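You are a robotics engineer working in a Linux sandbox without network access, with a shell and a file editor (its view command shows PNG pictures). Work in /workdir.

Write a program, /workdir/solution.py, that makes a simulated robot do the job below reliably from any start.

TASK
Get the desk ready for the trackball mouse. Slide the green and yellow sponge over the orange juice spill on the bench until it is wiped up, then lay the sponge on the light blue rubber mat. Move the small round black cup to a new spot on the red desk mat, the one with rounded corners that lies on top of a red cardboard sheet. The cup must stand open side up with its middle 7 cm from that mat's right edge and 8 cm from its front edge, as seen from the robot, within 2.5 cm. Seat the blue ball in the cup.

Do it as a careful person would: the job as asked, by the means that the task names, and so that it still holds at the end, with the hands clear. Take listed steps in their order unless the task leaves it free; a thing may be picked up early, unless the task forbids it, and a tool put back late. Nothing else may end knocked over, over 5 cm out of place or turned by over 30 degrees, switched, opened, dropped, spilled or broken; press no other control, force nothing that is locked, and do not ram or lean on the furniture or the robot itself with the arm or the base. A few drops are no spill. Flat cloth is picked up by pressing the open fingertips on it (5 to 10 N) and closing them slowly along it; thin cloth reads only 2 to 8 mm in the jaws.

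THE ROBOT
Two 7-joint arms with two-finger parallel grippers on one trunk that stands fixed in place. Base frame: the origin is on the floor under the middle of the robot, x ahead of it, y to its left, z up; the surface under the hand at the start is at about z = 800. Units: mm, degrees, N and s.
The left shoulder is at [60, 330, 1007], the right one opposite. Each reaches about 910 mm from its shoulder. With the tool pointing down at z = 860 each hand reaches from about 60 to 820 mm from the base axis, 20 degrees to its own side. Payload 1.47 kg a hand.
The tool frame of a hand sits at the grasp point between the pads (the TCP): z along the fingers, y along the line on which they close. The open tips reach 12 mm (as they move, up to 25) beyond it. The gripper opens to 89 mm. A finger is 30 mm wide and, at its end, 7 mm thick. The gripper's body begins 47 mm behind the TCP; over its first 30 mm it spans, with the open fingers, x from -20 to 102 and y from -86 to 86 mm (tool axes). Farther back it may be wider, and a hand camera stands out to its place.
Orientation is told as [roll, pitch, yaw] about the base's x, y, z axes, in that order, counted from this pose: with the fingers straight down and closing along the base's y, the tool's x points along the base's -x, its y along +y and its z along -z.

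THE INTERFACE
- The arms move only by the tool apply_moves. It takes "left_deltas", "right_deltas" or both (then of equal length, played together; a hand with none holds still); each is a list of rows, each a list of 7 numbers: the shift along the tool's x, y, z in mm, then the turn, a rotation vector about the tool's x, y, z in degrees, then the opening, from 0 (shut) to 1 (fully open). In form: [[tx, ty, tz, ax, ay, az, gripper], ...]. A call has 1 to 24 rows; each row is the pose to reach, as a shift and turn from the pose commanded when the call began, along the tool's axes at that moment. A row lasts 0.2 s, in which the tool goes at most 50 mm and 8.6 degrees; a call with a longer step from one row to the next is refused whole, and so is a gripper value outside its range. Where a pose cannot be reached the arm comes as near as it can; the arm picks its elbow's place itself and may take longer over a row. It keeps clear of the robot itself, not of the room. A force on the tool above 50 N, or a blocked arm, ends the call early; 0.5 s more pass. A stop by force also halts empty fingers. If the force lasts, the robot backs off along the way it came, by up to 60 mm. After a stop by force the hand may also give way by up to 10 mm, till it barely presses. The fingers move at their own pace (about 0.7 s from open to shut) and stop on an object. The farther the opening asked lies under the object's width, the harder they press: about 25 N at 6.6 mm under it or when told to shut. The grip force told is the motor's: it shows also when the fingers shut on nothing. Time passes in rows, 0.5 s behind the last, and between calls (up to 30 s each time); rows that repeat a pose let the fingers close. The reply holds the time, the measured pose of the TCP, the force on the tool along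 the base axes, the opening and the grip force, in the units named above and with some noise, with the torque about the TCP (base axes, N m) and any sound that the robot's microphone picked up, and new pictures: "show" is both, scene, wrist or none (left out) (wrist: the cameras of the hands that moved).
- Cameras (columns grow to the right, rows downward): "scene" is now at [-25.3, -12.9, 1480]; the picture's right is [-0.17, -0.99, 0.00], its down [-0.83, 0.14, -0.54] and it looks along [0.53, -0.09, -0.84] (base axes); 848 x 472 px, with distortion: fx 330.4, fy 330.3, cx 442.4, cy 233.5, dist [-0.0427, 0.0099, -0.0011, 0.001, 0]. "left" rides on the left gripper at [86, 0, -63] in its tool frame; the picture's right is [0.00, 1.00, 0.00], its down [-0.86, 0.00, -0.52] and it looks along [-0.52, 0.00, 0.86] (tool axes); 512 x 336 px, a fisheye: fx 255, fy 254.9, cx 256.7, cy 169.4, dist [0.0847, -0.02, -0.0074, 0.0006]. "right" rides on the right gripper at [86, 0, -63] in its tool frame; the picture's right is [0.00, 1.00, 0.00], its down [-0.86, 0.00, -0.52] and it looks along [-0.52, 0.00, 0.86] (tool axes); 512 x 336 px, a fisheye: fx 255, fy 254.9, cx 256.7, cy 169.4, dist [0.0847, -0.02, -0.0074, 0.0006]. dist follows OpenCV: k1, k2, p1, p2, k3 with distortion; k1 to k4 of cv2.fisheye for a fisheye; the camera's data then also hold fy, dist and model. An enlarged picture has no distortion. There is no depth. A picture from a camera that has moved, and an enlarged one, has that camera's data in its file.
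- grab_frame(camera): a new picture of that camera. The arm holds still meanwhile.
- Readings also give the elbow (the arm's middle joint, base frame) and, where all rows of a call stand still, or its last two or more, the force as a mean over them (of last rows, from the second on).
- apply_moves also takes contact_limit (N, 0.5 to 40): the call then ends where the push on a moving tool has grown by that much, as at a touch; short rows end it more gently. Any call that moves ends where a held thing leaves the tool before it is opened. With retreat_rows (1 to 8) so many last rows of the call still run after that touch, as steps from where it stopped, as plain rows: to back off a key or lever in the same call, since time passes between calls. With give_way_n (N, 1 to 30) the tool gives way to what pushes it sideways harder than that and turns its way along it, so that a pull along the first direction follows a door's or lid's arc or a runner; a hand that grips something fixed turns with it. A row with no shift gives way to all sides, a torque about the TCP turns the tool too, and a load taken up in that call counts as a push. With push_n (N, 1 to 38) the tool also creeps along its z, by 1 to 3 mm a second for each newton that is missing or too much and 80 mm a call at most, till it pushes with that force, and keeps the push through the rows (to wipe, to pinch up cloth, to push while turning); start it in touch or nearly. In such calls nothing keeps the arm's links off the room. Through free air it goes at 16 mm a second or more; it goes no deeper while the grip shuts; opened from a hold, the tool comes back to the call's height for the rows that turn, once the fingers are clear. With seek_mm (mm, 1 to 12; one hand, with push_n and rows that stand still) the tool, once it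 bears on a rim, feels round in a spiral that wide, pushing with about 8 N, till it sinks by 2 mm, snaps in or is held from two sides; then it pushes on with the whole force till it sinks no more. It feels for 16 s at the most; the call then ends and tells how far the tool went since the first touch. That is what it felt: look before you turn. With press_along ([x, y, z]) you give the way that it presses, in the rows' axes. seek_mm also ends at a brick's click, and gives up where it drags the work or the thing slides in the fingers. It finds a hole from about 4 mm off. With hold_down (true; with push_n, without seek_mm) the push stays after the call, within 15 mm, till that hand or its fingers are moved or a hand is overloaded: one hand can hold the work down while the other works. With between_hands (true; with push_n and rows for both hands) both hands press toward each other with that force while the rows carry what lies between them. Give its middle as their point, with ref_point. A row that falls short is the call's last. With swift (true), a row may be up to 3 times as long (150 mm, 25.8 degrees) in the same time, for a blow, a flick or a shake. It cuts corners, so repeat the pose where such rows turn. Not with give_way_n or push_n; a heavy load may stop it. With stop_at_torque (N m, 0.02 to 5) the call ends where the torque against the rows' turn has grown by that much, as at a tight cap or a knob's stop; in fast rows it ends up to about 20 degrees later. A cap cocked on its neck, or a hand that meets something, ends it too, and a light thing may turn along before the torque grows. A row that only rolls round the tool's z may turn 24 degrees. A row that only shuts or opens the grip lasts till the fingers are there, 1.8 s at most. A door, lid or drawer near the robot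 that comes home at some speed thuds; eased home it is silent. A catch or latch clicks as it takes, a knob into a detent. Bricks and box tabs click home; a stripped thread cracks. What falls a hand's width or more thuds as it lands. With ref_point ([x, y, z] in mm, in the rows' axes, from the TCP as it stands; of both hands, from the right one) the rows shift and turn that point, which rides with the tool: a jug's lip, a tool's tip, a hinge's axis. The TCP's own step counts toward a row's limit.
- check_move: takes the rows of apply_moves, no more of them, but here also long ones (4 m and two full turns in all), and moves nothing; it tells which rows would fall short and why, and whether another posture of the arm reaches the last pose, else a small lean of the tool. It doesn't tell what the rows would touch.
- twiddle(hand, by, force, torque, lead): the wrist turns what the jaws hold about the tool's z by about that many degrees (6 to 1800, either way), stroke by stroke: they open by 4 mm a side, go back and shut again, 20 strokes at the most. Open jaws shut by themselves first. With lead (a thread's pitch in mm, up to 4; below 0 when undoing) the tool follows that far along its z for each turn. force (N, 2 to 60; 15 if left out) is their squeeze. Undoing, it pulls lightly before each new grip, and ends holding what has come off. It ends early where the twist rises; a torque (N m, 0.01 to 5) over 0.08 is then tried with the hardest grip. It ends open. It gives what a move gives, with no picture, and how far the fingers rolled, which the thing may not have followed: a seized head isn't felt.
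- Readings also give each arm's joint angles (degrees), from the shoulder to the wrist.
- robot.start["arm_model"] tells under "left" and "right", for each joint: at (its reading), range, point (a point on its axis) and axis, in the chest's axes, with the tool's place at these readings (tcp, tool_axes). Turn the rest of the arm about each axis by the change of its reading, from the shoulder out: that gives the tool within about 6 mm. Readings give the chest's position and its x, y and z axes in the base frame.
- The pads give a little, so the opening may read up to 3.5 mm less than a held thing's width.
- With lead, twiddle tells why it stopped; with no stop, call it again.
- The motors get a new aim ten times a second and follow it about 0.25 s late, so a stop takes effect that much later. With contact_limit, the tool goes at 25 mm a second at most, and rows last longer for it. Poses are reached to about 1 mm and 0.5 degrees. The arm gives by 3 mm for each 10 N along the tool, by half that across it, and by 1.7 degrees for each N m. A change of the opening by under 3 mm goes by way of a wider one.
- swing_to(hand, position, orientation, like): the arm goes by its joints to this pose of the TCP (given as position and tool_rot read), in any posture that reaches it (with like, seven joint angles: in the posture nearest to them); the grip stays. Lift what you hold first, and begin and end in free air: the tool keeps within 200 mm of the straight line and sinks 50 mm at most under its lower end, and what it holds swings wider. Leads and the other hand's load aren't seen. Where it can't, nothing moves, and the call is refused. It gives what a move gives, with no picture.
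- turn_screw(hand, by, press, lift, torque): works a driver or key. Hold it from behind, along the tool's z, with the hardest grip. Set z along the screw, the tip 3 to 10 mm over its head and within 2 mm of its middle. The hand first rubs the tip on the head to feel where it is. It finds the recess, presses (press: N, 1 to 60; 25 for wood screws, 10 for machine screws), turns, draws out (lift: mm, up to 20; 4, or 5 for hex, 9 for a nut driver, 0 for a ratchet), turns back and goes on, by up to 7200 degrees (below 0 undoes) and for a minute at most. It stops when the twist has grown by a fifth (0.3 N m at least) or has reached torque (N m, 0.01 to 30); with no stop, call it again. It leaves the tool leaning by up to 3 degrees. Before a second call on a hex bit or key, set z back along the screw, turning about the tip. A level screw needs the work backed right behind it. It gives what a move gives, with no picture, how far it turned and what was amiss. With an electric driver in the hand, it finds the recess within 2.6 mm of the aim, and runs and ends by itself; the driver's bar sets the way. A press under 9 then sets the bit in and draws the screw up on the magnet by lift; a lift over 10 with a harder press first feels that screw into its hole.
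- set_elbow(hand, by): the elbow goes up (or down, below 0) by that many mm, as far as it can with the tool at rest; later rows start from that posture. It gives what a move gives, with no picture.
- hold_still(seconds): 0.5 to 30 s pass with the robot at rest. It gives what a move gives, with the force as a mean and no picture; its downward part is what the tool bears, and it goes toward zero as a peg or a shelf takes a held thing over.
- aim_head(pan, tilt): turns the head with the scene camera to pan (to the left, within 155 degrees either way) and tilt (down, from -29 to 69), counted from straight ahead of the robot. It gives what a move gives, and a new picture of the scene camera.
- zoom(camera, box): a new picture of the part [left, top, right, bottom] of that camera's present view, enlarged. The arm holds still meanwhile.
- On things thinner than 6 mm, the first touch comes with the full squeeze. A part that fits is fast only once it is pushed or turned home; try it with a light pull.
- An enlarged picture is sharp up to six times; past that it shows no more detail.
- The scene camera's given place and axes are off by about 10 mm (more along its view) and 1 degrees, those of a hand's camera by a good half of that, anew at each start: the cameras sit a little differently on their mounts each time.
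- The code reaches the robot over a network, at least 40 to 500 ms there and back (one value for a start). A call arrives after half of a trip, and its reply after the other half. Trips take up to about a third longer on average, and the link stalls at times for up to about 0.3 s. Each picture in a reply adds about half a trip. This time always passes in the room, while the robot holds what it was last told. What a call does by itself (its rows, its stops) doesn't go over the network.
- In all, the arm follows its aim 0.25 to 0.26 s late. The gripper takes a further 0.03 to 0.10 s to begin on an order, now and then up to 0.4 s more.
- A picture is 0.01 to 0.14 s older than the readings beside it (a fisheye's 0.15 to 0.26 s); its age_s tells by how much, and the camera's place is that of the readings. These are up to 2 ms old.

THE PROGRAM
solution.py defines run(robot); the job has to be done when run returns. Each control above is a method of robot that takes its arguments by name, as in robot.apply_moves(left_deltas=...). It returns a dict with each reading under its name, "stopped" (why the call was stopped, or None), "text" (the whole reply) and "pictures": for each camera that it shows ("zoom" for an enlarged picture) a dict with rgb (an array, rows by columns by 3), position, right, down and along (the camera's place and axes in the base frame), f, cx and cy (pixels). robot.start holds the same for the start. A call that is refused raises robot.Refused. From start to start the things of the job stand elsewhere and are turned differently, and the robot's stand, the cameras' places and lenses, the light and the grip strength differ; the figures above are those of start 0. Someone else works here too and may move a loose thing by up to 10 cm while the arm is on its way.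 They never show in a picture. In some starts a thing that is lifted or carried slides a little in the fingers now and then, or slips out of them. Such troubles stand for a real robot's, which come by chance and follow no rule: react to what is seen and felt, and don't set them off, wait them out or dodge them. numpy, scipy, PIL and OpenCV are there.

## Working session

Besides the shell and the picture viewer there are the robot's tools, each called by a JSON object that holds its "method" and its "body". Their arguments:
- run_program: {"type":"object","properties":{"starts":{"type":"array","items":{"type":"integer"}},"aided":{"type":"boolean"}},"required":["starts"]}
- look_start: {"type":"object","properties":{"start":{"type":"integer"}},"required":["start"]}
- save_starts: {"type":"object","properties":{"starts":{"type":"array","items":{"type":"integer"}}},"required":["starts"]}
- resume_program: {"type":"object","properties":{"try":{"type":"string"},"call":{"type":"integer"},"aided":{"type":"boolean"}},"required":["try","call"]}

Start 0 reads:
time_s: 0.0
left_position: [383.4, 78.7, 1056.1]
left_tool_rot: [0.0, 0.0, 0.0]
left_wrist_force: [-0.1, -0.5, 0.5]
left_torque: [-0.04, -0.02, 0.03]
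left_grip_width: 89.0
left_grasp_force: 0.0
left_joint angles: [39.8, -13.5, -1.7, 116.5, -0.4, 77.1, -141.8]
left_elbow: [48.9, 341.7, 1306.2]
right_position: [513.9, -355.5, 1013.9]
right_tool_rot: [0.0, 0.0, 0.0]
right_wrist_force: [-0.5, -0.2, -0.8]
right_torque: [0.0, 0.04, -0.01]
right_grip_width: 88.5
right_grasp_force: 0.0
right_joint angles: [-90.2, -25.8, 74.8, 112.9, 25.7, 75.8, 156.3]
right_elbow: [112.5, -215.2, 1275.2]
chest position: [-0.0, 0.0, 1007.2]
chest axes: [[1.0, 0.0, 0.0], [0.0, 1.0, 0.0], [0.0, 0.0, 1.0]]
head pan, tilt: [-9.6, 57.3]
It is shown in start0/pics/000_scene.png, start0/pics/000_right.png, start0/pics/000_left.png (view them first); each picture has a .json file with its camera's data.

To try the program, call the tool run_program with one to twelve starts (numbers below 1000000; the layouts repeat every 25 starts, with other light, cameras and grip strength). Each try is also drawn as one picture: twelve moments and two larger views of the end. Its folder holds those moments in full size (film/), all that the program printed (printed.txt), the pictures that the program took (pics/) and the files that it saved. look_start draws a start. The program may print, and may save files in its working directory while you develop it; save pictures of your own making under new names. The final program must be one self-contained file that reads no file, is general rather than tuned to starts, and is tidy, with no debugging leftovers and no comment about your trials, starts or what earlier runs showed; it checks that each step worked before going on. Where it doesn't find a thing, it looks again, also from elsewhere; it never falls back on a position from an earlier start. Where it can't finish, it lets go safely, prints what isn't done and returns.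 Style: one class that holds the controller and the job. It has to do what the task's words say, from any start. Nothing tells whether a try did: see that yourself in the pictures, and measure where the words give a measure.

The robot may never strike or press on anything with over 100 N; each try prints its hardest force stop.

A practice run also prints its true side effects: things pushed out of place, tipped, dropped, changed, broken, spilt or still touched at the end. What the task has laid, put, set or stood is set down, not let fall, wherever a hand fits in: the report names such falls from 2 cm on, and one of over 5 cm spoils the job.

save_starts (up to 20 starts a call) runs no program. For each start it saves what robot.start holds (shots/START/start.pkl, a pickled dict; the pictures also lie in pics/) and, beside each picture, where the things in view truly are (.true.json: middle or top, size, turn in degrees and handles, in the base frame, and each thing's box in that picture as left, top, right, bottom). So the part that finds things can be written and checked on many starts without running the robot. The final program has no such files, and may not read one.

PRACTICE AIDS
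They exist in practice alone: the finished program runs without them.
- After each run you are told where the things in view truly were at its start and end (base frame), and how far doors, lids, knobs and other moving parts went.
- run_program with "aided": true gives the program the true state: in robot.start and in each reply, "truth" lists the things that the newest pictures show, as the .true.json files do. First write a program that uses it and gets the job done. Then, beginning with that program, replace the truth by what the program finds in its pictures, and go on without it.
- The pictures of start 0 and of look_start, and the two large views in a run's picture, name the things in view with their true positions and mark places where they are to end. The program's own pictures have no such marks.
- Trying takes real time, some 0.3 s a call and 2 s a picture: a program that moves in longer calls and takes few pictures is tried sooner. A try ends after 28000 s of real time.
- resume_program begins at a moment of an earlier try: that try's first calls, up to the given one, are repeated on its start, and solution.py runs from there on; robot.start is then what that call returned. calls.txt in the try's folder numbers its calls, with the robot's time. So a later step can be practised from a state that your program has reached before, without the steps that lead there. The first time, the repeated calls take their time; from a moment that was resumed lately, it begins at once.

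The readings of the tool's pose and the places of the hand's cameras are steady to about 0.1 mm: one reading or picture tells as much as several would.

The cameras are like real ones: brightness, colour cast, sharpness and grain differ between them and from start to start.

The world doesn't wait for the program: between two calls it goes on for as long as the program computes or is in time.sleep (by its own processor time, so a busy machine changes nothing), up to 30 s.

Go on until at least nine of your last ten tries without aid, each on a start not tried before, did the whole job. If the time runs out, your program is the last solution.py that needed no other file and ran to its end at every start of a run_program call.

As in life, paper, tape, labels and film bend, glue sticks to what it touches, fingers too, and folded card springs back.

```bash
cd /workdir; ls -laR . | head -60; for f in start0/pics/*.json; do echo $f; cat $f; echo; done; nproc; free -g; python3 -c "import cv2, numpy, scipy, PIL; print(cv2.__version__, numpy.__version__, scipy.__version__, PIL.__version__)"; python3 --version
```

```text
.:
total 16
drwxr-xr-x  4 agent agent 4096 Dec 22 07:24 .
drwxr-xr-x 22 root  root  4096 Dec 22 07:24 ..
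drwxr-xr-x  2 agent agent 4096 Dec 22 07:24 pics
drwxr-xr-x  3 agent agent 4096 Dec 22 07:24 start0

./pics:
total 8
drwxr-xr-x 2 agent agent 4096 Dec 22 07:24 .
drwxr-xr-x 4 agent agent 4096 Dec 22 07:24 ..

./start0:
total 12
drwxr-xr-x 3 agent agent 4096 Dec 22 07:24 .
drwxr-xr-x 4 agent agent 4096 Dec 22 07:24 ..
drwxr-xr-x 2 agent agent 4096 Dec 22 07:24 pics

./start0/pics:
total 1152
drwxr-xr-x 2 agent agent   4096 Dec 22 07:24 .
drwxr-xr-x 3 agent agent   4096 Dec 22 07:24 ..
-rw-r--r-- 1 agent agent    264 Jan  1  1970 000_left.json
-rw-r--r-- 1 agent agent 278604 Jan  1  1970 000_left.png
-rw-r--r-- 1 agent agent    269 Jan  1  1970 000_right.json
-rw-r--r-- 1 agent agent 314858 Jan  1  1970 000_right.png
-rw-r--r-- 1 agent agent    275 Jan  1  1970 000_scene.json
-rw-r--r-- 1 agent agent 559038 Jan  1  1970 000_scene.png
start0/pics/000_left.json
{"position": [297.1, 78.8, 1118.9], "right": [0.0, 1.0, 0.0005], "down": [0.8562, -0.0003, 0.5167], "along": [0.5167, 0.0004, -0.8562], "f": 255.0, "cx": 256.7, "cy": 169.4, "fy": 254.9, "dist": [0.0847, -0.02, -0.0074, 0.0006], "model": "fisheye", "age_s": 0.218}
start0/pics/000_right.json
{"position": [427.4, -356.1, 1075.7], "right": [0.0001, 1.0, 0.0009], "down": [0.8559, -0.0006, 0.5172], "along": [0.5172, 0.0008, -0.8559], "f": 255.0, "cx": 256.7, "cy": 169.4, "fy": 254.9, "dist": [0.0847, -0.02, -0.0074, 0.0006], "model": "fisheye", "age_s": 0.176}
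start0/pics/000_scene.json
{"position": [-25.3, -12.9, 1480.0], "right": [-0.1661, -0.9861, 0.0], "down": [-0.8301, 0.1398, -0.5398], "along": [0.5323, -0.0896, -0.8418], "f": 330.4, "cx": 442.4, "cy": 233.5, "fy": 330.3, "dist": [-0.0427, 0.0099, -0.0011, 0.001, 0], "model": "radial", "age_s": 0.115}
2
               total        used        free      shared  buff/cache   available
Mem:               3           0           3           0           0           3
Swap:              0           0           0
4.12.0 2.3.5 1.16.1 12.3.0
Python 3.13.15
```

View /workdir/start0/pics/000_scene.png

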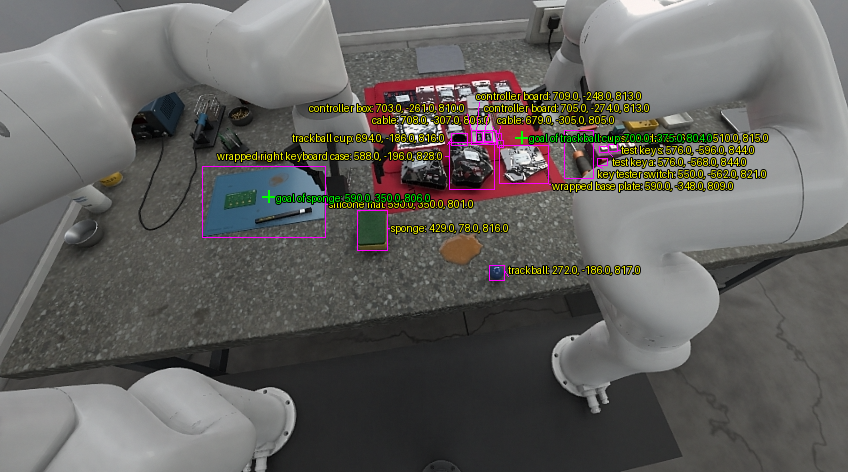

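View /workdir/start0/pics/000_right.png

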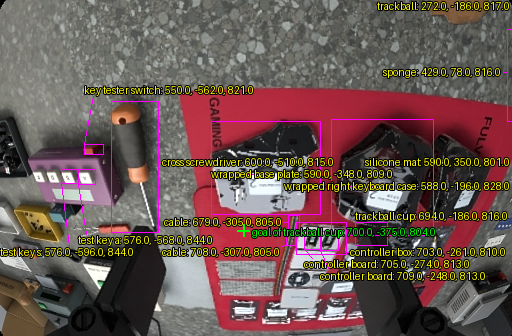

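View /workdir/start0/pics/000_left.png

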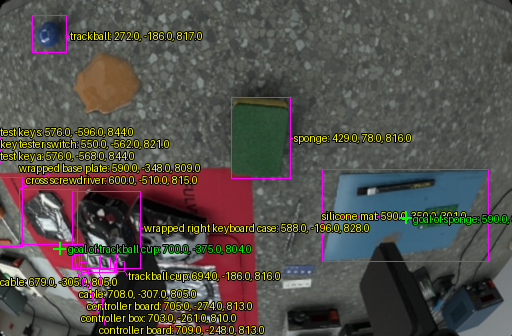

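{"method": "save_starts", "body": {"starts": [0,1,2,3,4,5,6,7,8,9,10,11,12,13,14,15,16,17,18,19]}}

```text
shots/0: start.pkl, pics/000_scene.true.json, pics/000_right.true.json, pics/000_left.true.json
shots/1: start.pkl, pics/000_scene.true.json, pics/000_right.true.json, pics/000_left.true.json
shots/2: start.pkl, pics/000_scene.true.json, pics/000_right.true.json, pics/000_left.true.json
shots/3: start.pkl, pics/000_scene.true.json, pics/000_right.true.json, pics/000_left.true.json
shots/4: start.pkl, pics/000_scene.true.json, pics/000_right.true.json, pics/000_left.true.json
shots/5: start.pkl, pics/000_scene.true.json, pics/000_right.true.json, pics/000_left.true.json
shots/6: start.pkl, pics/000_scene.true.json, pics/000_right.true.json, pics/000_left.true.json
shots/7: start.pkl, pics/000_scene.true.json, pics/000_right.true.json, pics/000_left.true.json
shots/8: start.pkl, pics/000_scene.true.json, pics/000_right.true.json, pics/000_left.true.json
shots/9: start.pkl, pics/000_scene.true.json, pics/000_right.true.json, pics/000_left.true.json
shots/10: start.pkl, pics/000_scene.true.json, pics/000_right.true.json, pics/000_left.true.json
shots/11: start.pkl, pics/000_scene.true.json, pics/000_right.true.json, pics/000_left.true.json
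shots/12: start.pkl, pics/000_scene.true.json, pics/000_right.true.json, pics/000_left.true.json
shots/13: start.pkl, pics/000_scene.true.json, pics/000_right.true.json, pics/000_left.true.json
shots/14: start.pkl, pics/000_scene.true.json, pics/000_right.true.json, pics/000_left.true.json
shots/15: start.pkl, pics/000_scene.true.json, pics/000_right.true.json, pics/000_left.true.json
shots/16: start.pkl, pics/000_scene.true.json, pics/000_right.true.json, pics/000_left.true.json
shots/17: start.pkl, pics/000_scene.true.json, pics/000_right.true.json, pics/000_left.true.json
shots/18: start.pkl, pics/000_scene.true.json, pics/000_right.true.json, pics/000_left.true.json
shots/19: start.pkl, pics/000_scene.true.json, pics/000_right.true.json, pics/000_left.true.json
```

```bash
cd /workdir; ls shots shots/0 shots/0/pics; for f in shots/0/pics/*.true.json; do echo $f; cat $f; echo; done
```

```text
shots:
0
1
10
11
12
13
14
15
16
17
18
19
2
3
4
5
6
7
8
9

shots/0:
pics
start.pkl

shots/0/pics:
000_left.json
000_left.png
000_left.true.json
000_right.json
000_right.png
000_right.true.json
000_scene.json
000_scene.png
000_scene.true.json
shots/0/pics/000_left.true.json
{"time_s": 0.0, "things": [{"name": "sponge", "centre": [429.0, 78.0, 816.0], "corners": [[476.0, 104.0, 803.0], [387.0, 112.0, 803.0], [382.0, 52.0, 803.0], [471.0, 44.0, 817.0]], "top_z": 832.0, "box": [231, 97, 290, 178]}, {"name": "silicone mat", "centre": [590.0, 350.0, 801.0], "size": [300.0, 200.0, 3.0], "yaw": -89.0, "tilt": 0, "foot_top_z": [800.0, 803.0], "box": [322, 169, 488, 261]}, {"name": "trackball cup", "centre": [694.0, -186.0, 816.0], "size": [44.0, 44.0, 22.0], "yaw": -90.0, "tilt": 0, "foot_top_z": [805.0, 827.0], "box": [114, 261, 124, 271]}, {"name": "red desk mat", "top": [825.0, -200.0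, 805.0], "size": [470.0, 400.0], "yaw": -90.0}, {"name": "trackball", "centre": [272.0, -186.0, 817.0], "size": [34.0, 34.0, 34.0], "yaw": -116.0, "tilt": 0, "foot_top_z": [800.0, 834.0], "box": [32, 15, 66, 52]}, {"name": "wrapped base plate", "centre": [590.0, -348.0, 809.0], "size": [131.0, 127.0, 11.0], "yaw": -90.0, "tilt": 3, "foot_top_z": [801.0, 818.0], "box": [19, 189, 77, 244]}, {"name": "wrapped right keyboard case", "centre": [588.0, -196.0, 828.0], "size": [120.0, 134.0, 48.0], "yaw": -90.0, "tilt": 2, "foot_top_z": [801.0, 855.0], "box": [72, 191, 140, 268]}, {"name": "cross screwdriver", "centre": [600.0, -510.0, 815.0], "size": [204.0, 34.0, 31.0], "yaw": -2.0, "tilt": 0, "foot_top_z": [800.0, 831.0], "handles": [[544.0, -508.0, 815.0]], "box": [-24, 177, 22, 246]}, {"name": "cable", "centre": [679.0, -305.0, 805.0], "moves": "turns", "axis": [-0.07, -1.0, 0.0], "pivot": [693.0, -306.0, 805.0], "now": 0.0, "shut_open": [-55.0, 55.0], "box": [74, 244, 83, 254]}, {"name": "test key a", "centre": [576.0, -568.0, 844.0], "handles": [[576.0, -568.0, 848.0]], "moves": "slides", "axis": [0.0, 0.0, -1.0], "now": -0.0, "shut_open": [0.0, 4.0], "box": [-28, 210, -20, 219]}, {"name": "key tester switch", "centre": [550.0, -562.0, 821.0], "handles": [[546.0, -562.0, 820.0]], "moves": "turns", "axis": [0.0, 1.0, 0.0], "pivot": [551.0, -562.0, 821.0], "now": -12.0, "shut_open": [-12.0, 12.0], "box": [-27, 195, -17, 204]}, {"name": "cable", "centre": [708.0, -307.0, 805.0], "moves": "turns", "axis": [-0.11, -0.99, 0.0], "pivot": [722.0, -309.0, 805.0], "now": 0.0, "shut_open": [-55.0, 55.0], "box": [79, 253, 87, 262]}, {"name": "controller board", "centre": [705.0, -274.0, 813.0], "size": [18.0, 34.0, 5.0], "yaw": -97.0, "tilt": 1, "foot_top_z": [810.0, 815.0], "box":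 [87, 255, 100, 267]}, {"name": "controller box", "centre": [703.0, -261.0, 810.0], "size": [69.0, 57.0, 9.0], "yaw": -96.0, "tilt": 1, "foot_top_z": [805.0, 815.0], "box": [81, 250, 116, 272]}, {"name": "test key s", "centre": [576.0, -596.0, 844.0], "handles": [[576.0, -596.0, 848.0]], "moves": "slides", "axis": [0.0, 0.0, -1.0], "now": -0.0, "shut_open": [0.0, 4.0], "box": [-33, 209, -25, 218]}, {"name": "controller board", "centre": [709.0, -248.0, 813.0], "size": [18.0, 34.0, 5.0], "yaw": -99.0, "tilt": 1, "foot_top_z": [810.0, 815.0], "box": [99, 257, 110, 269]}]}
shots/0/pics/000_right.true.json
{"time_s": 0.0, "things": [{"name": "sponge", "centre": [429.0, 78.0, 816.0], "corners": [[476.0, 104.0, 803.0], [387.0, 112.0, 803.0], [382.0, 52.0, 803.0], [471.0, 44.0, 817.0]], "top_z": 832.0, "box": [507, 29, 561, 121]}, {"name": "silicone mat", "centre": [590.0, 350.0, 801.0], "size": [300.0, 200.0, 3.0], "yaw": -89.0, "tilt": 0, "foot_top_z": [800.0, 803.0], "box": [521, 116, 563, 212]}, {"name": "trackball cup", "centre": [694.0, -186.0, 816.0], "size": [44.0, 44.0, 22.0], "yaw": -90.0, "tilt": 0, "foot_top_z": [805.0, 827.0], "box": [355, 222, 387, 245]}, {"name": "red desk mat", "top": [825.0, -200.0, 805.0], "size": [470.0, 400.0], "yaw": -90.0}, {"name": "trackball", "centre": [272.0, -186.0, 817.0], "size": [34.0, 34.0, 34.0], "yaw": -116.0, "tilt": 0, "foot_top_z": [800.0, 834.0], "box": [394, -116, 457, -63]}, {"name": "wrapped base plate", "centre": [590.0, -348.0, 809.0], "size": [131.0, 127.0, 11.0], "yaw": -90.0, "tilt": 3, "foot_top_z": [801.0, 818.0], "box": [211, 121, 320, 214]}, {"name": "wrapped right keyboard case", "centre": [588.0, -196.0, 828.0], "size": [120.0, 134.0, 48.0], "yaw": -90.0, "tilt": 2, "foot_top_z": [801.0, 855.0], "box": [331, 119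, 433, 235]}, {"name": "cross screwdriver", "centre": [600.0, -510.0, 815.0], "size": [204.0, 34.0, 31.0], "yaw": -2.0, "tilt": 0, "foot_top_z": [800.0, 831.0], "handles": [[544.0, -508.0, 815.0]], "box": [111, 101, 158, 232]}, {"name": "cable", "centre": [679.0, -305.0, 805.0], "moves": "turns", "axis": [-0.07, -1.0, 0.0], "pivot": [693.0, -306.0, 805.0], "now": 0.0, "shut_open": [-55.0, 55.0], "box": [288, 215, 299, 231]}, {"name": "test key a", "centre": [576.0, -568.0, 844.0], "handles": [[576.0, -568.0, 848.0]], "moves": "slides", "axis": [0.0, 0.0, -1.0], "now": -0.0, "shut_open": [0.0, 4.0], "box": [78, 169, 95, 184]}, {"name": "key tester switch", "centre": [550.0, -562.0, 821.0], "handles": [[546.0, -562.0, 820.0]], "moves": "turns", "axis": [0.0, 1.0, 0.0], "pivot": [551.0, -562.0, 821.0], "now": -12.0, "shut_open": [-12.0, 12.0], "box": [84, 144, 103, 154]}, {"name": "cable", "centre": [708.0, -307.0, 805.0], "moves": "turns", "axis": [-0.11, -0.99, 0.0], "pivot": [722.0, -309.0, 805.0], "now": 0.0, "shut_open": [-55.0, 55.0], "box": [286, 231, 295, 245]}, {"name": "controller board", "centre": [705.0, -274.0, 813.0], "size": [18.0, 34.0, 5.0], "yaw": -97.0, "tilt": 1, "foot_top_z": [810.0, 815.0], "box": [304, 230, 321, 249]}, {"name": "controller box", "centre": [703.0, -261.0, 810.0], "size": [69.0, 57.0, 9.0], "yaw": -96.0, "tilt": 1, "foot_top_z": [805.0, 815.0], "box": [296, 222, 346, 254]}, {"name": "test key s", "centre": [576.0, -596.0, 844.0], "handles": [[576.0, -596.0, 848.0]], "moves": "slides", "axis": [0.0, 0.0, -1.0], "now": -0.0, "shut_open": [0.0, 4.0], "box": [61, 169, 78, 183]}, {"name": "controller board", "centre": [709.0, -248.0, 813.0], "size": [18.0, 34.0, 5.0], "yaw": -99.0, "tilt": 1, "foot_top_z": [810.0, 815.0], "box": [320, 231, 338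, 250]}]}
shots/0/pics/000_scene.true.json
{"time_s": 0.0, "things": [{"name": "sponge", "centre": [429.0, 78.0, 816.0], "corners": [[476.0, 104.0, 803.0], [387.0, 112.0, 803.0], [382.0, 52.0, 803.0], [471.0, 44.0, 817.0]], "top_z": 832.0, "box": [357, 210, 387, 250]}, {"name": "silicone mat", "centre": [590.0, 350.0, 801.0], "size": [300.0, 200.0, 3.0], "yaw": -89.0, "tilt": 0, "foot_top_z": [800.0, 803.0], "box": [202, 166, 325, 237]}, {"name": "trackball cup", "centre": [694.0, -186.0, 816.0], "size": [44.0, 44.0, 22.0], "yaw": -90.0, "tilt": 0, "foot_top_z": [805.0, 827.0], "box": [451, 133, 467, 145]}, {"name": "red desk mat", "top": [825.0, -200.0, 805.0], "size": [470.0, 400.0], "yaw": -90.0}, {"name": "trackball", "centre": [272.0, -186.0, 817.0], "size": [34.0, 34.0, 34.0], "yaw": -116.0, "tilt": 0, "foot_top_z": [800.0, 834.0], "box": [489, 265, 504, 280]}, {"name": "wrapped base plate", "centre": [590.0, -348.0, 809.0], "size": [131.0, 127.0, 11.0], "yaw": -90.0, "tilt": 3, "foot_top_z": [801.0, 818.0], "box": [499, 145, 548, 183]}, {"name": "wrapped right keyboard case", "centre": [588.0, -196.0, 828.0], "size": [120.0, 134.0, 48.0], "yaw": -90.0, "tilt": 2, "foot_top_z": [801.0, 855.0], "box": [449, 142, 494, 189]}, {"name": "cross screwdriver", "centre": [600.0, -510.0, 815.0], "size": [204.0, 34.0, 31.0], "yaw": -2.0, "tilt": 0, "foot_top_z": [800.0, 831.0], "handles": [[544.0, -508.0, 815.0]], "box": [564, 130, 593, 178]}, {"name": "cable", "centre": [679.0, -305.0, 805.0], "moves": "turns", "axis": [-0.07, -1.0, 0.0], "pivot": [693.0, -306.0, 805.0], "now": 0.0, "shut_open": [-55.0, 55.0], "box": [497, 140, 503, 147]}, {"name": "test key a", "centre": [576.0, -568.0, 844.0], "handles": [[576.0, -568.0, 848.0]], "moves": "slides", "axis": [0.0, 0.0, -1.0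], "now": -0.0, "shut_open": [0.0, 4.0], "box": [599, 146, 608, 152]}, {"name": "key tester switch", "centre": [550.0, -562.0, 821.0], "handles": [[546.0, -562.0, 820.0]], "moves": "turns", "axis": [0.0, 1.0, 0.0], "pivot": [551.0, -562.0, 821.0], "now": -12.0, "shut_open": [-12.0, 12.0], "box": [597, 158, 607, 165]}, {"name": "cable", "centre": [708.0, -307.0, 805.0], "moves": "turns", "axis": [-0.11, -0.99, 0.0], "pivot": [722.0, -309.0, 805.0], "now": 0.0, "shut_open": [-55.0, 55.0], "box": [496, 133, 501, 140]}, {"name": "controller board", "centre": [705.0, -274.0, 813.0], "size": [18.0, 34.0, 5.0], "yaw": -97.0, "tilt": 1, "foot_top_z": [810.0, 815.0], "box": [484, 132, 492, 141]}, {"name": "controller box", "centre": [703.0, -261.0, 810.0], "size": [69.0, 57.0, 9.0], "yaw": -96.0, "tilt": 1, "foot_top_z": [805.0, 815.0], "box": [471, 130, 496, 144]}, {"name": "test key s", "centre": [576.0, -596.0, 844.0], "handles": [[576.0, -596.0, 848.0]], "moves": "slides", "axis": [0.0, 0.0, -1.0], "now": -0.0, "shut_open": [0.0, 4.0], "box": [608, 144, 617, 151]}, {"name": "controller board", "centre": [709.0, -248.0, 813.0], "size": [18.0, 34.0, 5.0], "yaw": -99.0, "tilt": 1, "foot_top_z": [810.0, 815.0], "box": [476, 132, 482, 141]}]}
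```

{"method": "save_starts", "body": {"starts": [20,21,22,23,24]}}

```text
shots/20: start.pkl, pics/000_scene.true.json, pics/000_right.true.json, pics/000_left.true.json
shots/21: start.pkl, pics/000_scene.true.json, pics/000_right.true.json, pics/000_left.true.json
shots/22: start.pkl, pics/000_scene.true.json, pics/000_right.true.json, pics/000_left.true.json
shots/23: start.pkl, pics/000_scene.true.json, pics/000_right.true.json, pics/000_left.true.json
shots/24: start.pkl, pics/000_scene.true.json, pics/000_right.true.json, pics/000_left.true.json
```

```bash
cd /workdir; python3 - <<'E'
import pickle, json
s=pickle.load(open('shots/0/start.pkl','rb'))
for k,v in s.items():
    if k=='pictures':
        for c,p in v.items(): print(c,{a:(b if a!='rgb' else b.shape) for a,b in p.items()})
    else: print(k,':',v)
E
```

```text
stopped : None
text : time_s: 0.0
left_position: [383.4, 78.7, 1056.1]
left_tool_rot: [0.0, 0.0, 0.0]
left_wrist_force: [-0.1, -0.5, 0.5]
left_torque: [-0.04, -0.02, 0.03]
left_grip_width: 89.0
left_grasp_force: 0.0
left_joint angles: [39.8, -13.5, -1.7, 116.5, -0.4, 77.1, -141.8]
left_elbow: [48.9, 341.7, 1306.2]
right_position: [513.9, -355.5, 1013.9]
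right_tool_rot: [0.0, 0.0, 0.0]
right_wrist_force: [-0.5, -0.2, -0.8]
right_torque: [0.0, 0.04, -0.01]
right_grip_width: 88.5
right_grasp_force: 0.0
right_joint angles: [-90.2, -25.8, 74.8, 112.9, 25.7, 75.8, 156.3]
right_elbow: [112.5, -215.2, 1275.2]
chest position: [-0.0, 0.0, 1007.2]
chest axes: [[1.0, 0.0, 0.0], [0.0, 1.0, 0.0], [0.0, 0.0, 1.0]]
head pan, tilt: [-9.6, 57.3]
time_s : 0.0
left_position : [383.4, 78.7, 1056.1]
left_tool_rot : [0.0, 0.0, 0.0]
left_wrist_force : [-0.1, -0.5, 0.5]
left_torque : [-0.04, -0.02, 0.03]
left_grip_width : 89.0
left_grasp_force : 0.0
left_joint angles : [39.8, -13.5, -1.7, 116.5, -0.4, 77.1, -141.8]
left_elbow : [48.9, 341.7, 1306.2]
right_position : [513.9, -355.5, 1013.9]
right_tool_rot : [0.0, 0.0, 0.0]
right_wrist_force : [-0.5, -0.2, -0.8]
right_torque : [0.0, 0.04, -0.01]
right_grip_width : 88.5
right_grasp_force : 0.0
right_joint angles : [-90.2, -25.8, 74.8, 112.9, 25.7, 75.8, 156.3]
right_elbow : [112.5, -215.2, 1275.2]
chest position : [-0.0, 0.0, 1007.2]
chest axes : [[1.0, 0.0, 0.0], [0.0, 1.0, 0.0], [0.0, 0.0, 1.0]]
head pan, tilt : [-9.6, 57.3]
scene {'position': array([ -25.3,  -12.9, 1480. ]), 'right': array([-0.1661, -0.9861,  0.    ]), 'down': array([-0.8301,  0.1398, -0.5398]), 'along': array([ 0.5323, -0.0896, -0.8418]), 'f': 330.4, 'cx': 442.4, 'cy': 233.5, 'fy': 330.3, 'dist': array([-0.0427,  0.0099, -0.0011,  0.001 ,  0.    ]), 'model': 'radial', 'age_s': 0.115, 'rgb': (472, 848, 3)}
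right {'position': array([ 427.4, -356.1, 1075.7]), 'right': array([1.e-04, 1.e+00, 9.e-04]), 'down': array([ 8.559e-01, -6.000e-04,  5.172e-01]), 'along': array([ 5.172e-01,  8.000e-04, -8.559e-01]), 'f': 255.0, 'cx': 256.7, 'cy': 169.4, 'fy': 254.9, 'dist': array([ 0.0847, -0.02  , -0.0074,  0.0006]), 'model': 'fisheye', 'age_s': 0.176, 'rgb': (336, 512, 3)}
left {'position': array([ 297.1,   78.8, 1118.9]), 'right': array([0.e+00, 1.e+00, 5.e-04]), 'down': array([ 8.562e-01, -3.000e-04,  5.167e-01]), 'along': array([ 5.167e-01,  4.000e-04, -8.562e-01]), 'f': 255.0, 'cx': 256.7, 'cy': 169.4, 'fy': 254.9, 'dist': array([ 0.0847, -0.02  , -0.0074,  0.0006]), 'model': 'fisheye', 'age_s': 0.218, 'rgb': (336, 512, 3)}
arm_model : {'left': {'at': [39.76, -13.53, -1.71, 116.47, -0.41, 77.06, -141.8], 'range': [[-175.0, 175.0], [-116.0, 118.0], [-175.0, 175.0], [-3.0, 181.0], [-175.0, 175.0], [-95.0, 178.0], [-175.0, 175.0]], 'point': [[60.0, 330.0, 0.0], [60.0, 330.0, 0.0], [7.3, 373.8, 284.9], [47.5, 342.4, 297.1], [323.9, 125.7, 296.0], [323.9, 125.7, 296.0], [383.6, 78.7, 199.0]], 'axis': [[0.0, 0.0, -1.0], [0.6396, 0.7687, 0.0], [0.1798, -0.1496, -0.9723], [0.6171, 0.7869, -0.007], [-0.7659, 0.6026, 0.224], [0.6183, 0.7859, 0.0], [0.0, 0.0, 1.0]], 'slides': [False, False, False, False, False, False, False], 'tcp': [383.6, 78.7, 49.2], 'tool_axes': [[-1.0, 0.0, 0.0], [0.0, 1.0, 0.0], [0.0, 0.0, -1.0]]}, 'right': {'at': [-90.21, -25.77, 74.78, 112.89, 25.69, 75.79, 156.26], 'range': [[-175.0, 175.0], [-116.0, 118.0], [-175.0, 175.0], [-3.0, 181.0], [-175.0, 175.0], [-95.0, 178.0], [-175.0, 175.0]], 'point': [[60.0, -330.0, 0.0], [60.0, -330.0, 0.0], [60.5, -202.6, 263.9], [111.1, -215.2, 269.8], [444.2, -325.0, 253.6], [444.2, -325.0, 253.6], [513.9, -355.6, 156.7]], 'axis':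 [[0.0, 0.0, 1.0], [1.0, -0.0037, 0.0], [0.0016, 0.4348, 0.9005], [0.2657, 0.868, -0.4196], [0.8875, -0.3901, -0.2451], [0.4026, 0.9154, 0.0007], [0.0007, 0.0005, -1.0]], 'slides': [False, False, False, False, False, False, False], 'tcp': [514.0, -355.5, 6.9], 'tool_axes': [[-1.0, -0.0001, -0.0007], [-0.0001, 1.0, 0.0005], [0.0007, 0.0005, -1.0]]}}
```

View /workdir/shots/0/pics/000_scene.png

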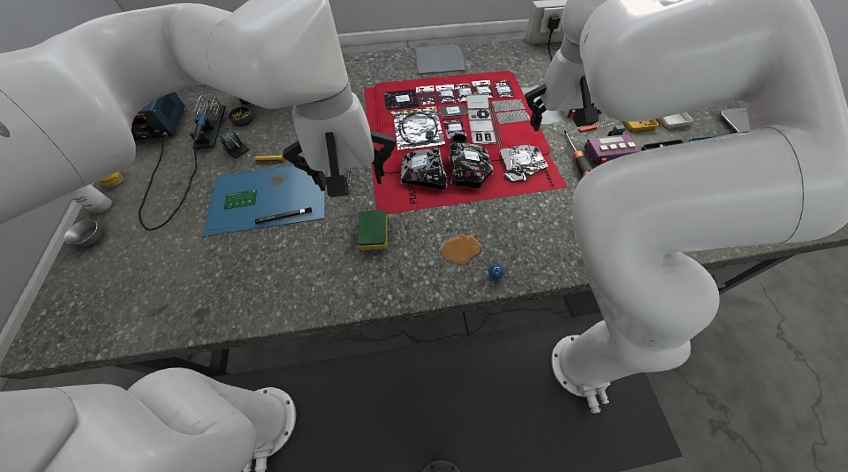

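```bash
cd /workdir; mkdir -p tmp; python3 - <<'E'
import pickle, json, numpy as np
for s in range(25):
    T={}
    for c in ['scene','left','right']:
        for t in json.load(open(f'shots/{s}/pics/000_{c}.true.json'))['things']:
            T[t['name']]=t
    st=pickle.load(open(f'shots/{s}/start.pkl','rb'))
    def g(n,k='centre'):
        return [int(x) for x in T[n][k]] if n in T else None
    c=np.array(T['sponge']['corners']) if 'sponge' in T else None
    yaw=np.degrees(np.arctan2(*(c[0]-c[1])[1::-1])) if c is not None else None
    print(s,'sp',g('sponge'),round(yaw) if yaw is not None else None,'ball',g('trackball'),'cup',g('trackball cup'),'blue',g('silicone mat'),T.get('silicone mat',{}).get('yaw'),'red',g('red desk mat','top'),T.get('red desk mat',{}).get('yaw'),T.get('red desk mat',{}).get('size'))
    print('    L',st['left_position'],st['left_tool_rot'],'R',st['right_position'],st['right_tool_rot'],st['head pan, tilt'],st['chest position'], len(T))
names=set()
for s in range(25):
    for c in ['scene','left','right']:
        for t in json.load(open(f'shots/{s}/pics/000_{c}.true.json'))['things']: names.add(t['name'])
print(names)
E
python3 - <<'E'
from PIL import Image
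for k in range(4):
    W=Image.new('RGB',(848*2,472*3))
    for i in range(6):
        W.paste(Image.open(f'/workdir/shots/{1+k*6+i}/pics/000_scene.png'),((i%2)*848,(i//2)*472))
    W.save(f'/workdir/tmp/m{k}.png')
E
```

```text
0 sp [429, 78, 816] -5 ball [272, -186, 817] cup [694, -186, 816] blue [590, 350, 801] -89.0 red [825, -200, 805] -90.0 [470.0, 400.0]
    L [383.4, 78.7, 1056.1] [0.0, 0.0, 0.0] R [513.9, -355.5, 1013.9] [0.0, 0.0, 0.0] [-9.6, 57.3] [-0.0, 0.0, 1007.2] 14Traceback (most recent call last):
  File "<stdin>", line 12, in <module>
  File "<stdin>", line 9, in g
KeyError: 'centre'
```

View /workdir/tmp/m0.png

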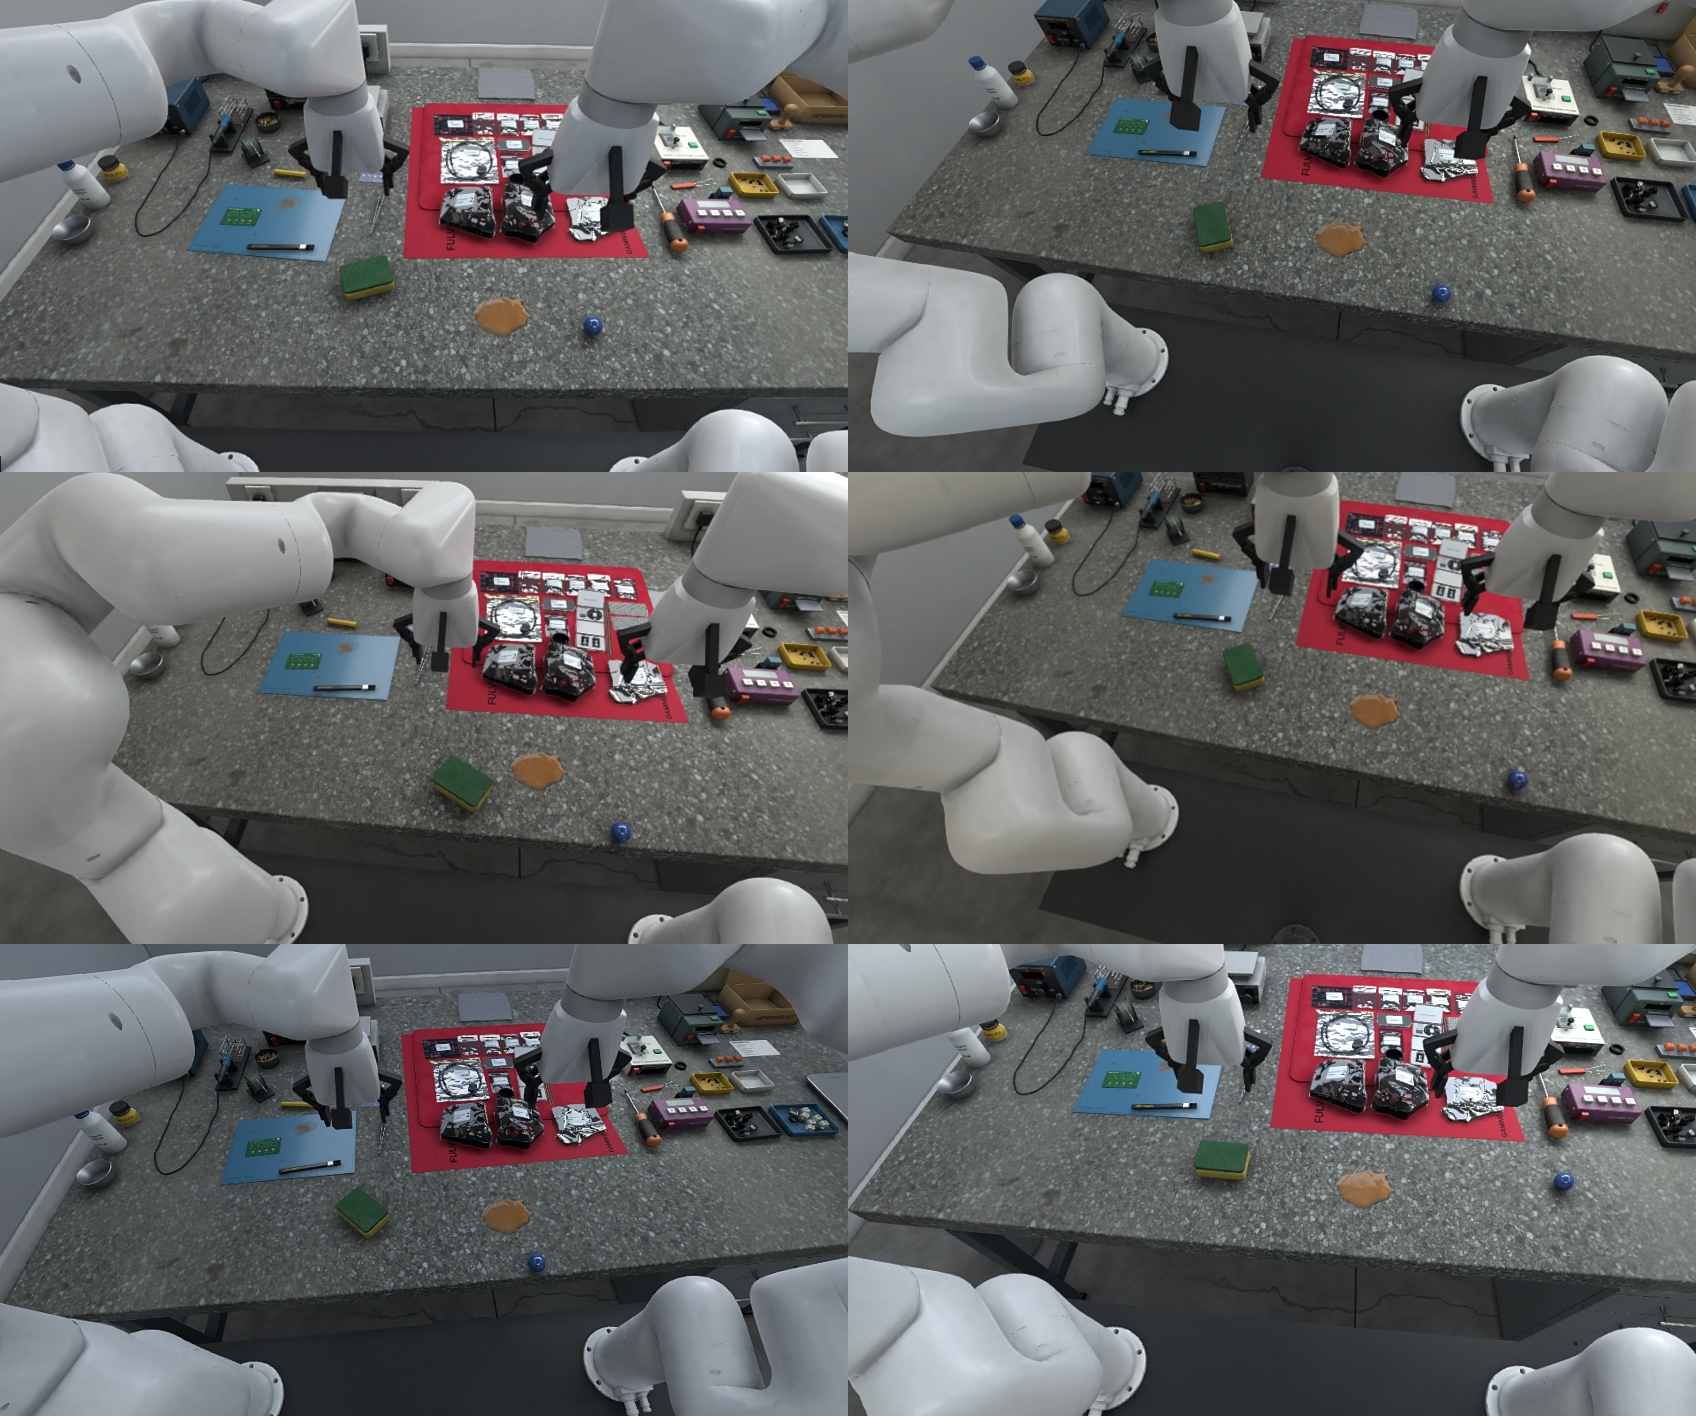

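```bash
cd /workdir; python3 - <<'E'
import pickle, json, numpy as np
for s in range(25):
    T={}
    for c in ['scene','left','right']:
        for t in json.load(open(f'shots/{s}/pics/000_{c}.true.json'))['things']:
            T[t['name']]=t
    st=pickle.load(open(f'shots/{s}/start.pkl','rb'))
    def g(n,k='centre'):
        if n not in T: return None
        v=T[n].get(k) or T[n].get('top')
        return [int(x) for x in v]
    c=np.array(T['sponge']['corners']) if 'sponge' in T else None
    yaw=np.degrees(np.arctan2(*(c[0]-c[1])[1::-1])) if c is not None else None
    print(s,'sp',g('sponge'),round(yaw) if yaw is not None else None,'ball',g('trackball'),'cup',g('trackball cup'),'blue',g('silicone mat'),T.get('silicone mat',{}).get('yaw'),'red',g('red desk mat','top'),T.get('red desk mat',{}).get('yaw'))
    print('    L',st['left_position'],st['left_tool_rot'],'R',st['right_position'],st['right_tool_rot'],st['head pan, tilt'],st['chest position'], len(T))
names=set()
for s in range(25):
    for c in ['scene','left','right']:
        for t in json.load(open(f'shots/{s}/pics/000_{c}.true.json'))['things']: names.add(t['name'])
print(names)
for t in json.load(open(f'shots/1/pics/000_scene.true.json'))['things']: print(t)
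E
```

```text
0 sp [429, 78, 816] -5 ball [272, -186, 817] cup [694, -186, 816] blue [590, 350, 801] -89.0 red [825, -200, 805] -90.0
    L [383.4, 78.7, 1056.1] [0.0, 0.0, 0.0] R [513.9, -355.5, 1013.9] [0.0, 0.0, 0.0] [-9.6, 57.3] [-0.0, 0.0, 1007.2] 14
1 sp [423, 134, 816] -72 ball [324, -283, 817] cup [694, -186, 808] blue [581, 368, 801] -95.0 red [825, -200, 805] -90.0
    L [446.0, 124.2, 1043.8] [0.0, 0.0, 0.0] R [346.0, -183.5, 1103.8] [0.0, 0.0, 0.0] [-0.2, 51.0] [-0.1, 0.1, 1006.9] 14
2 sp [331, 236, 816] -66 ball [256, -216, 817] cup [694, -86, 816] blue [590, 450, 801] -89.0 red [825, -100, 805] -90.0
    L [349.9, 175.9, 1098.4] [0.0, 0.0, 0.0] R [369.5, -129.3, 1082.0] [0.0, 0.0, 0.0] [8.5, 59.9] [-0.0, -0.1, 1006.8] 14
3 sp [303, 20, 816] -30 ball [236, -257, 817] cup [694, -186, 816] blue [590, 350, 801] -89.0 red [825, -200, 805] -90.0
    L [458.5, 62.8, 990.1] [0.0, 0.0, 0.0] R [384.3, -257.8, 1059.9] [0.0, 0.0, 0.0] [5.8, 53.9] [-0.0, 0.0, 1007.1] 15
4 sp [392, 214, 816] -57 ball [251, -343, 817] cup [694, -136, 808] blue [590, 400, 801] -89.0 red [825, -150, 805] -90.0
    L [379.9, 95.3, 1090.5] [0.0, 0.0, 0.0] R [413.5, -207.9, 1061.6] [0.0, 0.0, 0.0] [12.1, 60.6] [-0.2, 0.2, 1006.9] 13
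5 sp [379, 124, 816] -46 ball [236, -206, 817] cup [694, -236, 808] blue [590, 300, 801] -89.0 red [825, -250, 805] -90.0
    L [451.1, 103.0, 1022.8] [0.0, 0.0, 0.0] R [401.4, -230.2, 1081.4] [0.0, 0.0, 0.0] [-4.8, 54.2] [-0.0, -0.2, 1006.9] 14
6 sp [432, 197, 816] -91 ball [438, -437, 817] cup [744, -136, 816] blue [640, 400, 801] -89.0 red [875, -150, 805] -90.0
    L [428.6, 173.9, 1031.6] [0.0, 0.0, 0.0] R [421.9, -190.8, 1050.3] [0.0, -0.1, -0.1] [5.7, 56.9] [0.1, -0.0, 1006.9] 15
7 sp [356, 78, 816] -41 ball [446, -302, 817] cup [744, -186, 816] blue [640, 350, 801] -89.0 red [875, -200, 805] -90.0
    L [385.6, 68.8, 1119.1] [-0.1, -0.1, 0.0] R [412.4, -210.4, 1051.3] [0.0, 0.0, -0.1] [16.3, 60.9] [0.1, 0.1, 1007.1] 14
8 sp [264, 102, 816] -71 ball [308, -218, 817] cup [694, -136, 808] blue [590, 400, 801] -89.0 red [825, -150, 805] -90.0
    L [426.7, 179.3, 1068.4] [0.0, 0.0, 0.0] R [425.5, -182.1, 1078.8] [0.0, -0.1, 0.0] [3.8, 61.8] [-0.1, -0.1, 1007.0] 14
9 sp [418, 207, 816] -18 ball [373, -383, 817] cup [694, -136, 808] blue [590, 400, 801] -89.0 red [825, -150, 805] -90.0
    L [379.6, 96.6, 1080.8] [0.0, 0.0, 0.0] R [410.3, -214.1, 1095.2] [0.0, 0.0, 0.0] [6.1, 51.0] [-0.1, -0.0, 1007.1] 14
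10 sp [259, 193, 816] -90 ball [233, -281, 817] cup [694, -136, 808] blue [590, 400, 801] -89.0 red [825, -150, 805] -90.0
    L [365.9, 139.4, 1106.3] [0.0, 0.0, 0.0] R [418.7, -197.3, 1084.7] [0.0, 0.0, 0.0] [6.9, 60.5] [-0.0, -0.0, 1007.0] 14
11 sp [315, 130, 816] -70 ball [502, -368, 817] cup [744, -136, 808] blue [640, 400, 801] -89.0 red [875, -150, 805] -90.0
    L [452.9, 94.9, 1041.4] [0.0, 0.0, 0.0] R [428.6, -273.1, 1103.9] [0.0, 0.0, 0.0] [5.1, 55.5] [0.1, -0.1, 1006.9] 15
12 sp [432, 85, 816] -74 ball [334, -342, 817] cup [694, -136, 808] blue [590, 400, 801] -89.0 red [825, -150, 805] -90.0
    L [444.0, 130.2, 1035.3] [0.0, 0.0, 0.0] R [402.8, -228.1, 1069.8] [0.0, 0.0, 0.0] [12.7, 52.5] [0.1, 0.1, 1007.1] 15
13 sp [417, 49, 816] -22 ball [398, -323, 817] cup [694, -136, 816] blue [590, 400, 801] -89.0 red [825, -150, 805] -90.0
    L [380.4, 93.0, 1093.8] [0.0, 0.0, 0.0] R [411.7, -211.5, 1018.7] [0.0, 0.0, 0.0] [16.5, 63.3] [-0.0, 0.2, 1007.1] 14
14 sp [293, 155, 816] -51 ball [403, -339, 817] cup [694, -136, 808] blue [590, 400, 801] -89.0 red [825, -150, 805] -90.0
    L [377.8, 102.8, 1100.6] [0.0, 0.0, 0.0] R [414.9, -205.1, 1024.4] [0.0, 0.0, 0.0] [13.8, 50.0] [-0.2, -0.0, 1007.0] 13
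15 sp [340, 175, 816] -52 ball [375, -310, 817] cup [694, -136, 808] blue [590, 400, 801] -89.0 red [825, -150, 805] -90.0
    L [433.5, 162.1, 1016.9] [0.0, 0.0, 0.0] R [387.0, -253.3, 1116.1] [0.0, 0.0, 0.0] [9.0, 51.2] [-0.1, 0.1, 1007.0] 14
16 sp [424, 2, 816] -63 ball [438, -447, 817] cup [744, -186, 816] blue [640, 350, 801] -89.0 red [875, -200, 805] -90.0
    L [379.6, 95.8, 1086.2] [0.0, 0.0, 0.0] R [371.1, -276.5, 1094.7] [0.0, 0.0, 0.0] [7.4, 49.8] [-0.1, 0.0, 1007.1] 11
17 sp [332, 207, 816] -29 ball [263, -303, 817] cup [694, -136, 808] blue [590, 400, 801] -89.0 red [825, -150, 805] -90.0
    L [370.7, 126.4, 1092.5] [0.0, 0.0, 0.0] R [468.5, -277.1, 1012.8] [0.0, 0.0, 0.0] [0.3, 60.2] [0.0, 0.0, 1007.1] 13
18 sp [319, 150, 816] -25 ball [271, -261, 817] cup [694, -186, 808] blue [590, 350, 801] -89.0 red [825, -200, 805] -90.0
    L [384.2, 75.2, 1071.2] [0.0, 0.0, 0.0] R [338.8, -196.0, 1120.2] [0.0, 0.0, 0.0] [18.1, 50.2] [0.0, -0.1, 1007.0] 12
19 sp [398, -11, 816] -89 ball [469, -351, 817] cup [744, -186, 808] blue [640, 350, 801] -89.0 red [875, -200, 805] -90.0
    L [376.4, 107.9, 1071.8] [0.0, 0.0, 0.0] R [429.6, -317.1, 1044.3] [0.0, 0.0, 0.0] [1.2, 56.2] [0.0, 0.0, 1006.9] 15
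20 sp [352, 85, 816] -15 ball [333, -293, 817] cup [694, -136, 808] blue [590, 400, 801] -89.0 red [825, -150, 805] -90.0
    L [373.9, 116.3, 1072.0] [0.0, 0.0, 0.0] R [394.3, -241.7, 1111.0] [0.0, 0.0, 0.0] [13.3, 48.5] [-0.0, -0.0, 1007.0] 15
21 sp [389, 245, 816] -83 ball [347, -171, 817] cup [694, -136, 808] blue [590, 400, 801] -89.0 red [825, -150, 805] -90.0
    L [348.8, 177.9, 1120.0] [0.0, 0.0, 0.0] R [424.8, -183.6, 1027.8] [0.0, 0.0, 0.0] [12.9, 58.3] [0.0, 0.1, 1007.2] 12
22 sp [292, 203, 816] -55 ball [426, -276, 817] cup [694, -136, 808] blue [590, 400, 801] -89.0 red [825, -150, 805] -90.0
    L [362.2, 148.9, 1110.5] [0.0, 0.0, 0.0] R [353.2, -169.4, 1097.4] [0.0, 0.0, 0.0] [14.0, 61.0] [-0.0, 0.0, 1006.9] 12
23 sp [274, -24, 816] -10 ball [323, -421, 817] cup [694, -186, 808] blue [590, 350, 801] -89.0 red [825, -200, 805] -90.0
    L [462.3, 21.6, 1086.8] [0.0, 0.0, 0.0] R [466.0, -439.8, 1010.4] [0.0, 0.0, 0.0] [-5.1, 46.9] [-0.1, -0.1, 1007.0] 15
24 sp [353, 257, 816] -64 ball [314, -339, 817] cup [694, -86, 808] blue [590, 450, 801] -89.0 red [825, -100, 805] -90.0
    L [347.1, 180.8, 1114.1] [0.0, 0.0, 0.0] R [437.9, -149.7, 1049.8] [0.0, 0.0, 0.0] [4.9, 54.3] [0.0, 0.2, 1007.0] 12
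{'block battery', 'bag with audio cable', 'green row board', 'cross screwdriver', 'board brush', 'solder wire dispenser', 'trackball', 'sponge', 'test key d', 'controller board', 'controller box', 'key tester', 'leg', 'wrapped right keyboard case', 'trackball cup', 'test key f', 'pair of tweezers', 'wrapped base plate', 'cable', 'test key s', 'test key a', 'wrapped left keyboard case', 'led board', 'red desk mat', 'silicone mat', 'key tester switch'}
{'name': 'sponge', 'centre': [423.0, 134.0, 816.0], 'corners': [[465.0, 101.0, 803.0], [438.0, 186.0, 829.0], [381.0, 167.0, 803.0], [408.0, 82.0, 803.0]], 'top_z': 832.0, 'box': [339, 255, 394, 301]}
{'name': 'silicone mat', 'centre': [581.0, 368.0, 801.0], 'size': [300.0, 200.0, 3.0], 'yaw': -95.0, 'tilt': 0, 'foot_top_z': [800.0, 803.0], 'box': [187, 184, 346, 262]}
{'name': 'trackball cup', 'centre': [694.0, -186.0, 816.0], 'size': [44.0, 44.0, 22.0], 'yaw': -90.0, 'tilt': 0, 'foot_top_z': [805.0, 827.0], 'box': [507, 173, 526, 187]}
{'name': 'red desk mat', 'top': [825.0, -200.0, 805.0], 'size': [470.0, 400.0], 'yaw': -90.0}
{'name': 'trackball', 'centre': [324.0, -283.0, 817.0], 'size': [34.0, 34.0, 34.0], 'yaw': -107.0, 'tilt': 0, 'foot_top_z': [800.0, 834.0], 'box': [583, 316, 603, 336]}
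{'name': 'trackball cup', 'top': [694.0, -186.0, 808.0], 'size': [36.0, 36.0], 'yaw': -90.0}
{'name': 'leg', 'centre': [592.0, 133.0, 804.0], 'moves': 'turns', 'axis': [0.0, 0.0, 1.0], 'pivot': [540.0, 141.0, 804.0], 'now': -0.0, 'shut_open': [0.0, 4.0], 'box': [371, 195, 384, 235]}
{'name': 'pair of tweezers', 'centre': [600.0, 138.0, 804.0], 'size': [120.0, 5.0, 8.0], 'yaw': -6.0, 'tilt': 0, 'foot_top_z': [800.0, 808.0], 'box': [370, 197, 380, 236]}
{'name': 'board brush', 'centre': [501.0, 326.0, 807.0], 'size': [140.0, 13.0, 8.0], 'yaw': -90.0, 'tilt': 0, 'foot_top_z': [803.0, 811.0], 'box': [247, 244, 315, 251]}
{'name': 'wrapped left keyboard case', 'centre': [594.0, -64.0, 827.0], 'size': [122.0, 122.0, 47.0], 'yaw': -90.0, 'tilt': 3, 'foot_top_z': [801.0, 854.0], 'box': [439, 185, 497, 239]}
{'name': 'led board', 'centre': [720.0, 160.0, 802.0], 'size': [60.0, 30.0, 3.0], 'yaw': -95.0, 'tilt': 0, 'foot_top_z': [800.0, 803.0], 'box': [358, 173, 383, 183]}
{'name': 'wrapped right keyboard case', 'centre': [588.0, -196.0, 828.0], 'size': [120.0, 134.0, 48.0], 'yaw': -90.0, 'tilt': 2, 'foot_top_z': [801.0, 855.0], 'box': [500, 183, 556, 243]}
{'name': 'led board', 'centre': [770.0, 160.0, 802.0], 'size': [60.0, 30.0, 3.0], 'yaw': -86.0, 'tilt': 0, 'foot_top_z': [800.0, 803.0]}
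{'name': 'wrapped base plate', 'centre': [590.0, -348.0, 809.0], 'size': [131.0, 127.0, 11.0], 'yaw': -90.0, 'tilt': 3, 'foot_top_z': [801.0, 818.0], 'box': [566, 197, 615, 243]}
{'name': 'green row board', 'centre': [588.0, 438.0, 805.0], 'size': [80.0, 50.0, 4.0], 'yaw': -93.0, 'tilt': 0, 'foot_top_z': [803.0, 807.0], 'box': [219, 207, 262, 226]}
{'name': 'solder wire dispenser', 'centre': [728.0, 380.0, 807.0], 'size': [120.0, 15.0, 15.0], 'yaw': 82.0, 'tilt': 0, 'foot_top_z': [800.0, 815.0], 'box': [259, 169, 307, 179]}
```

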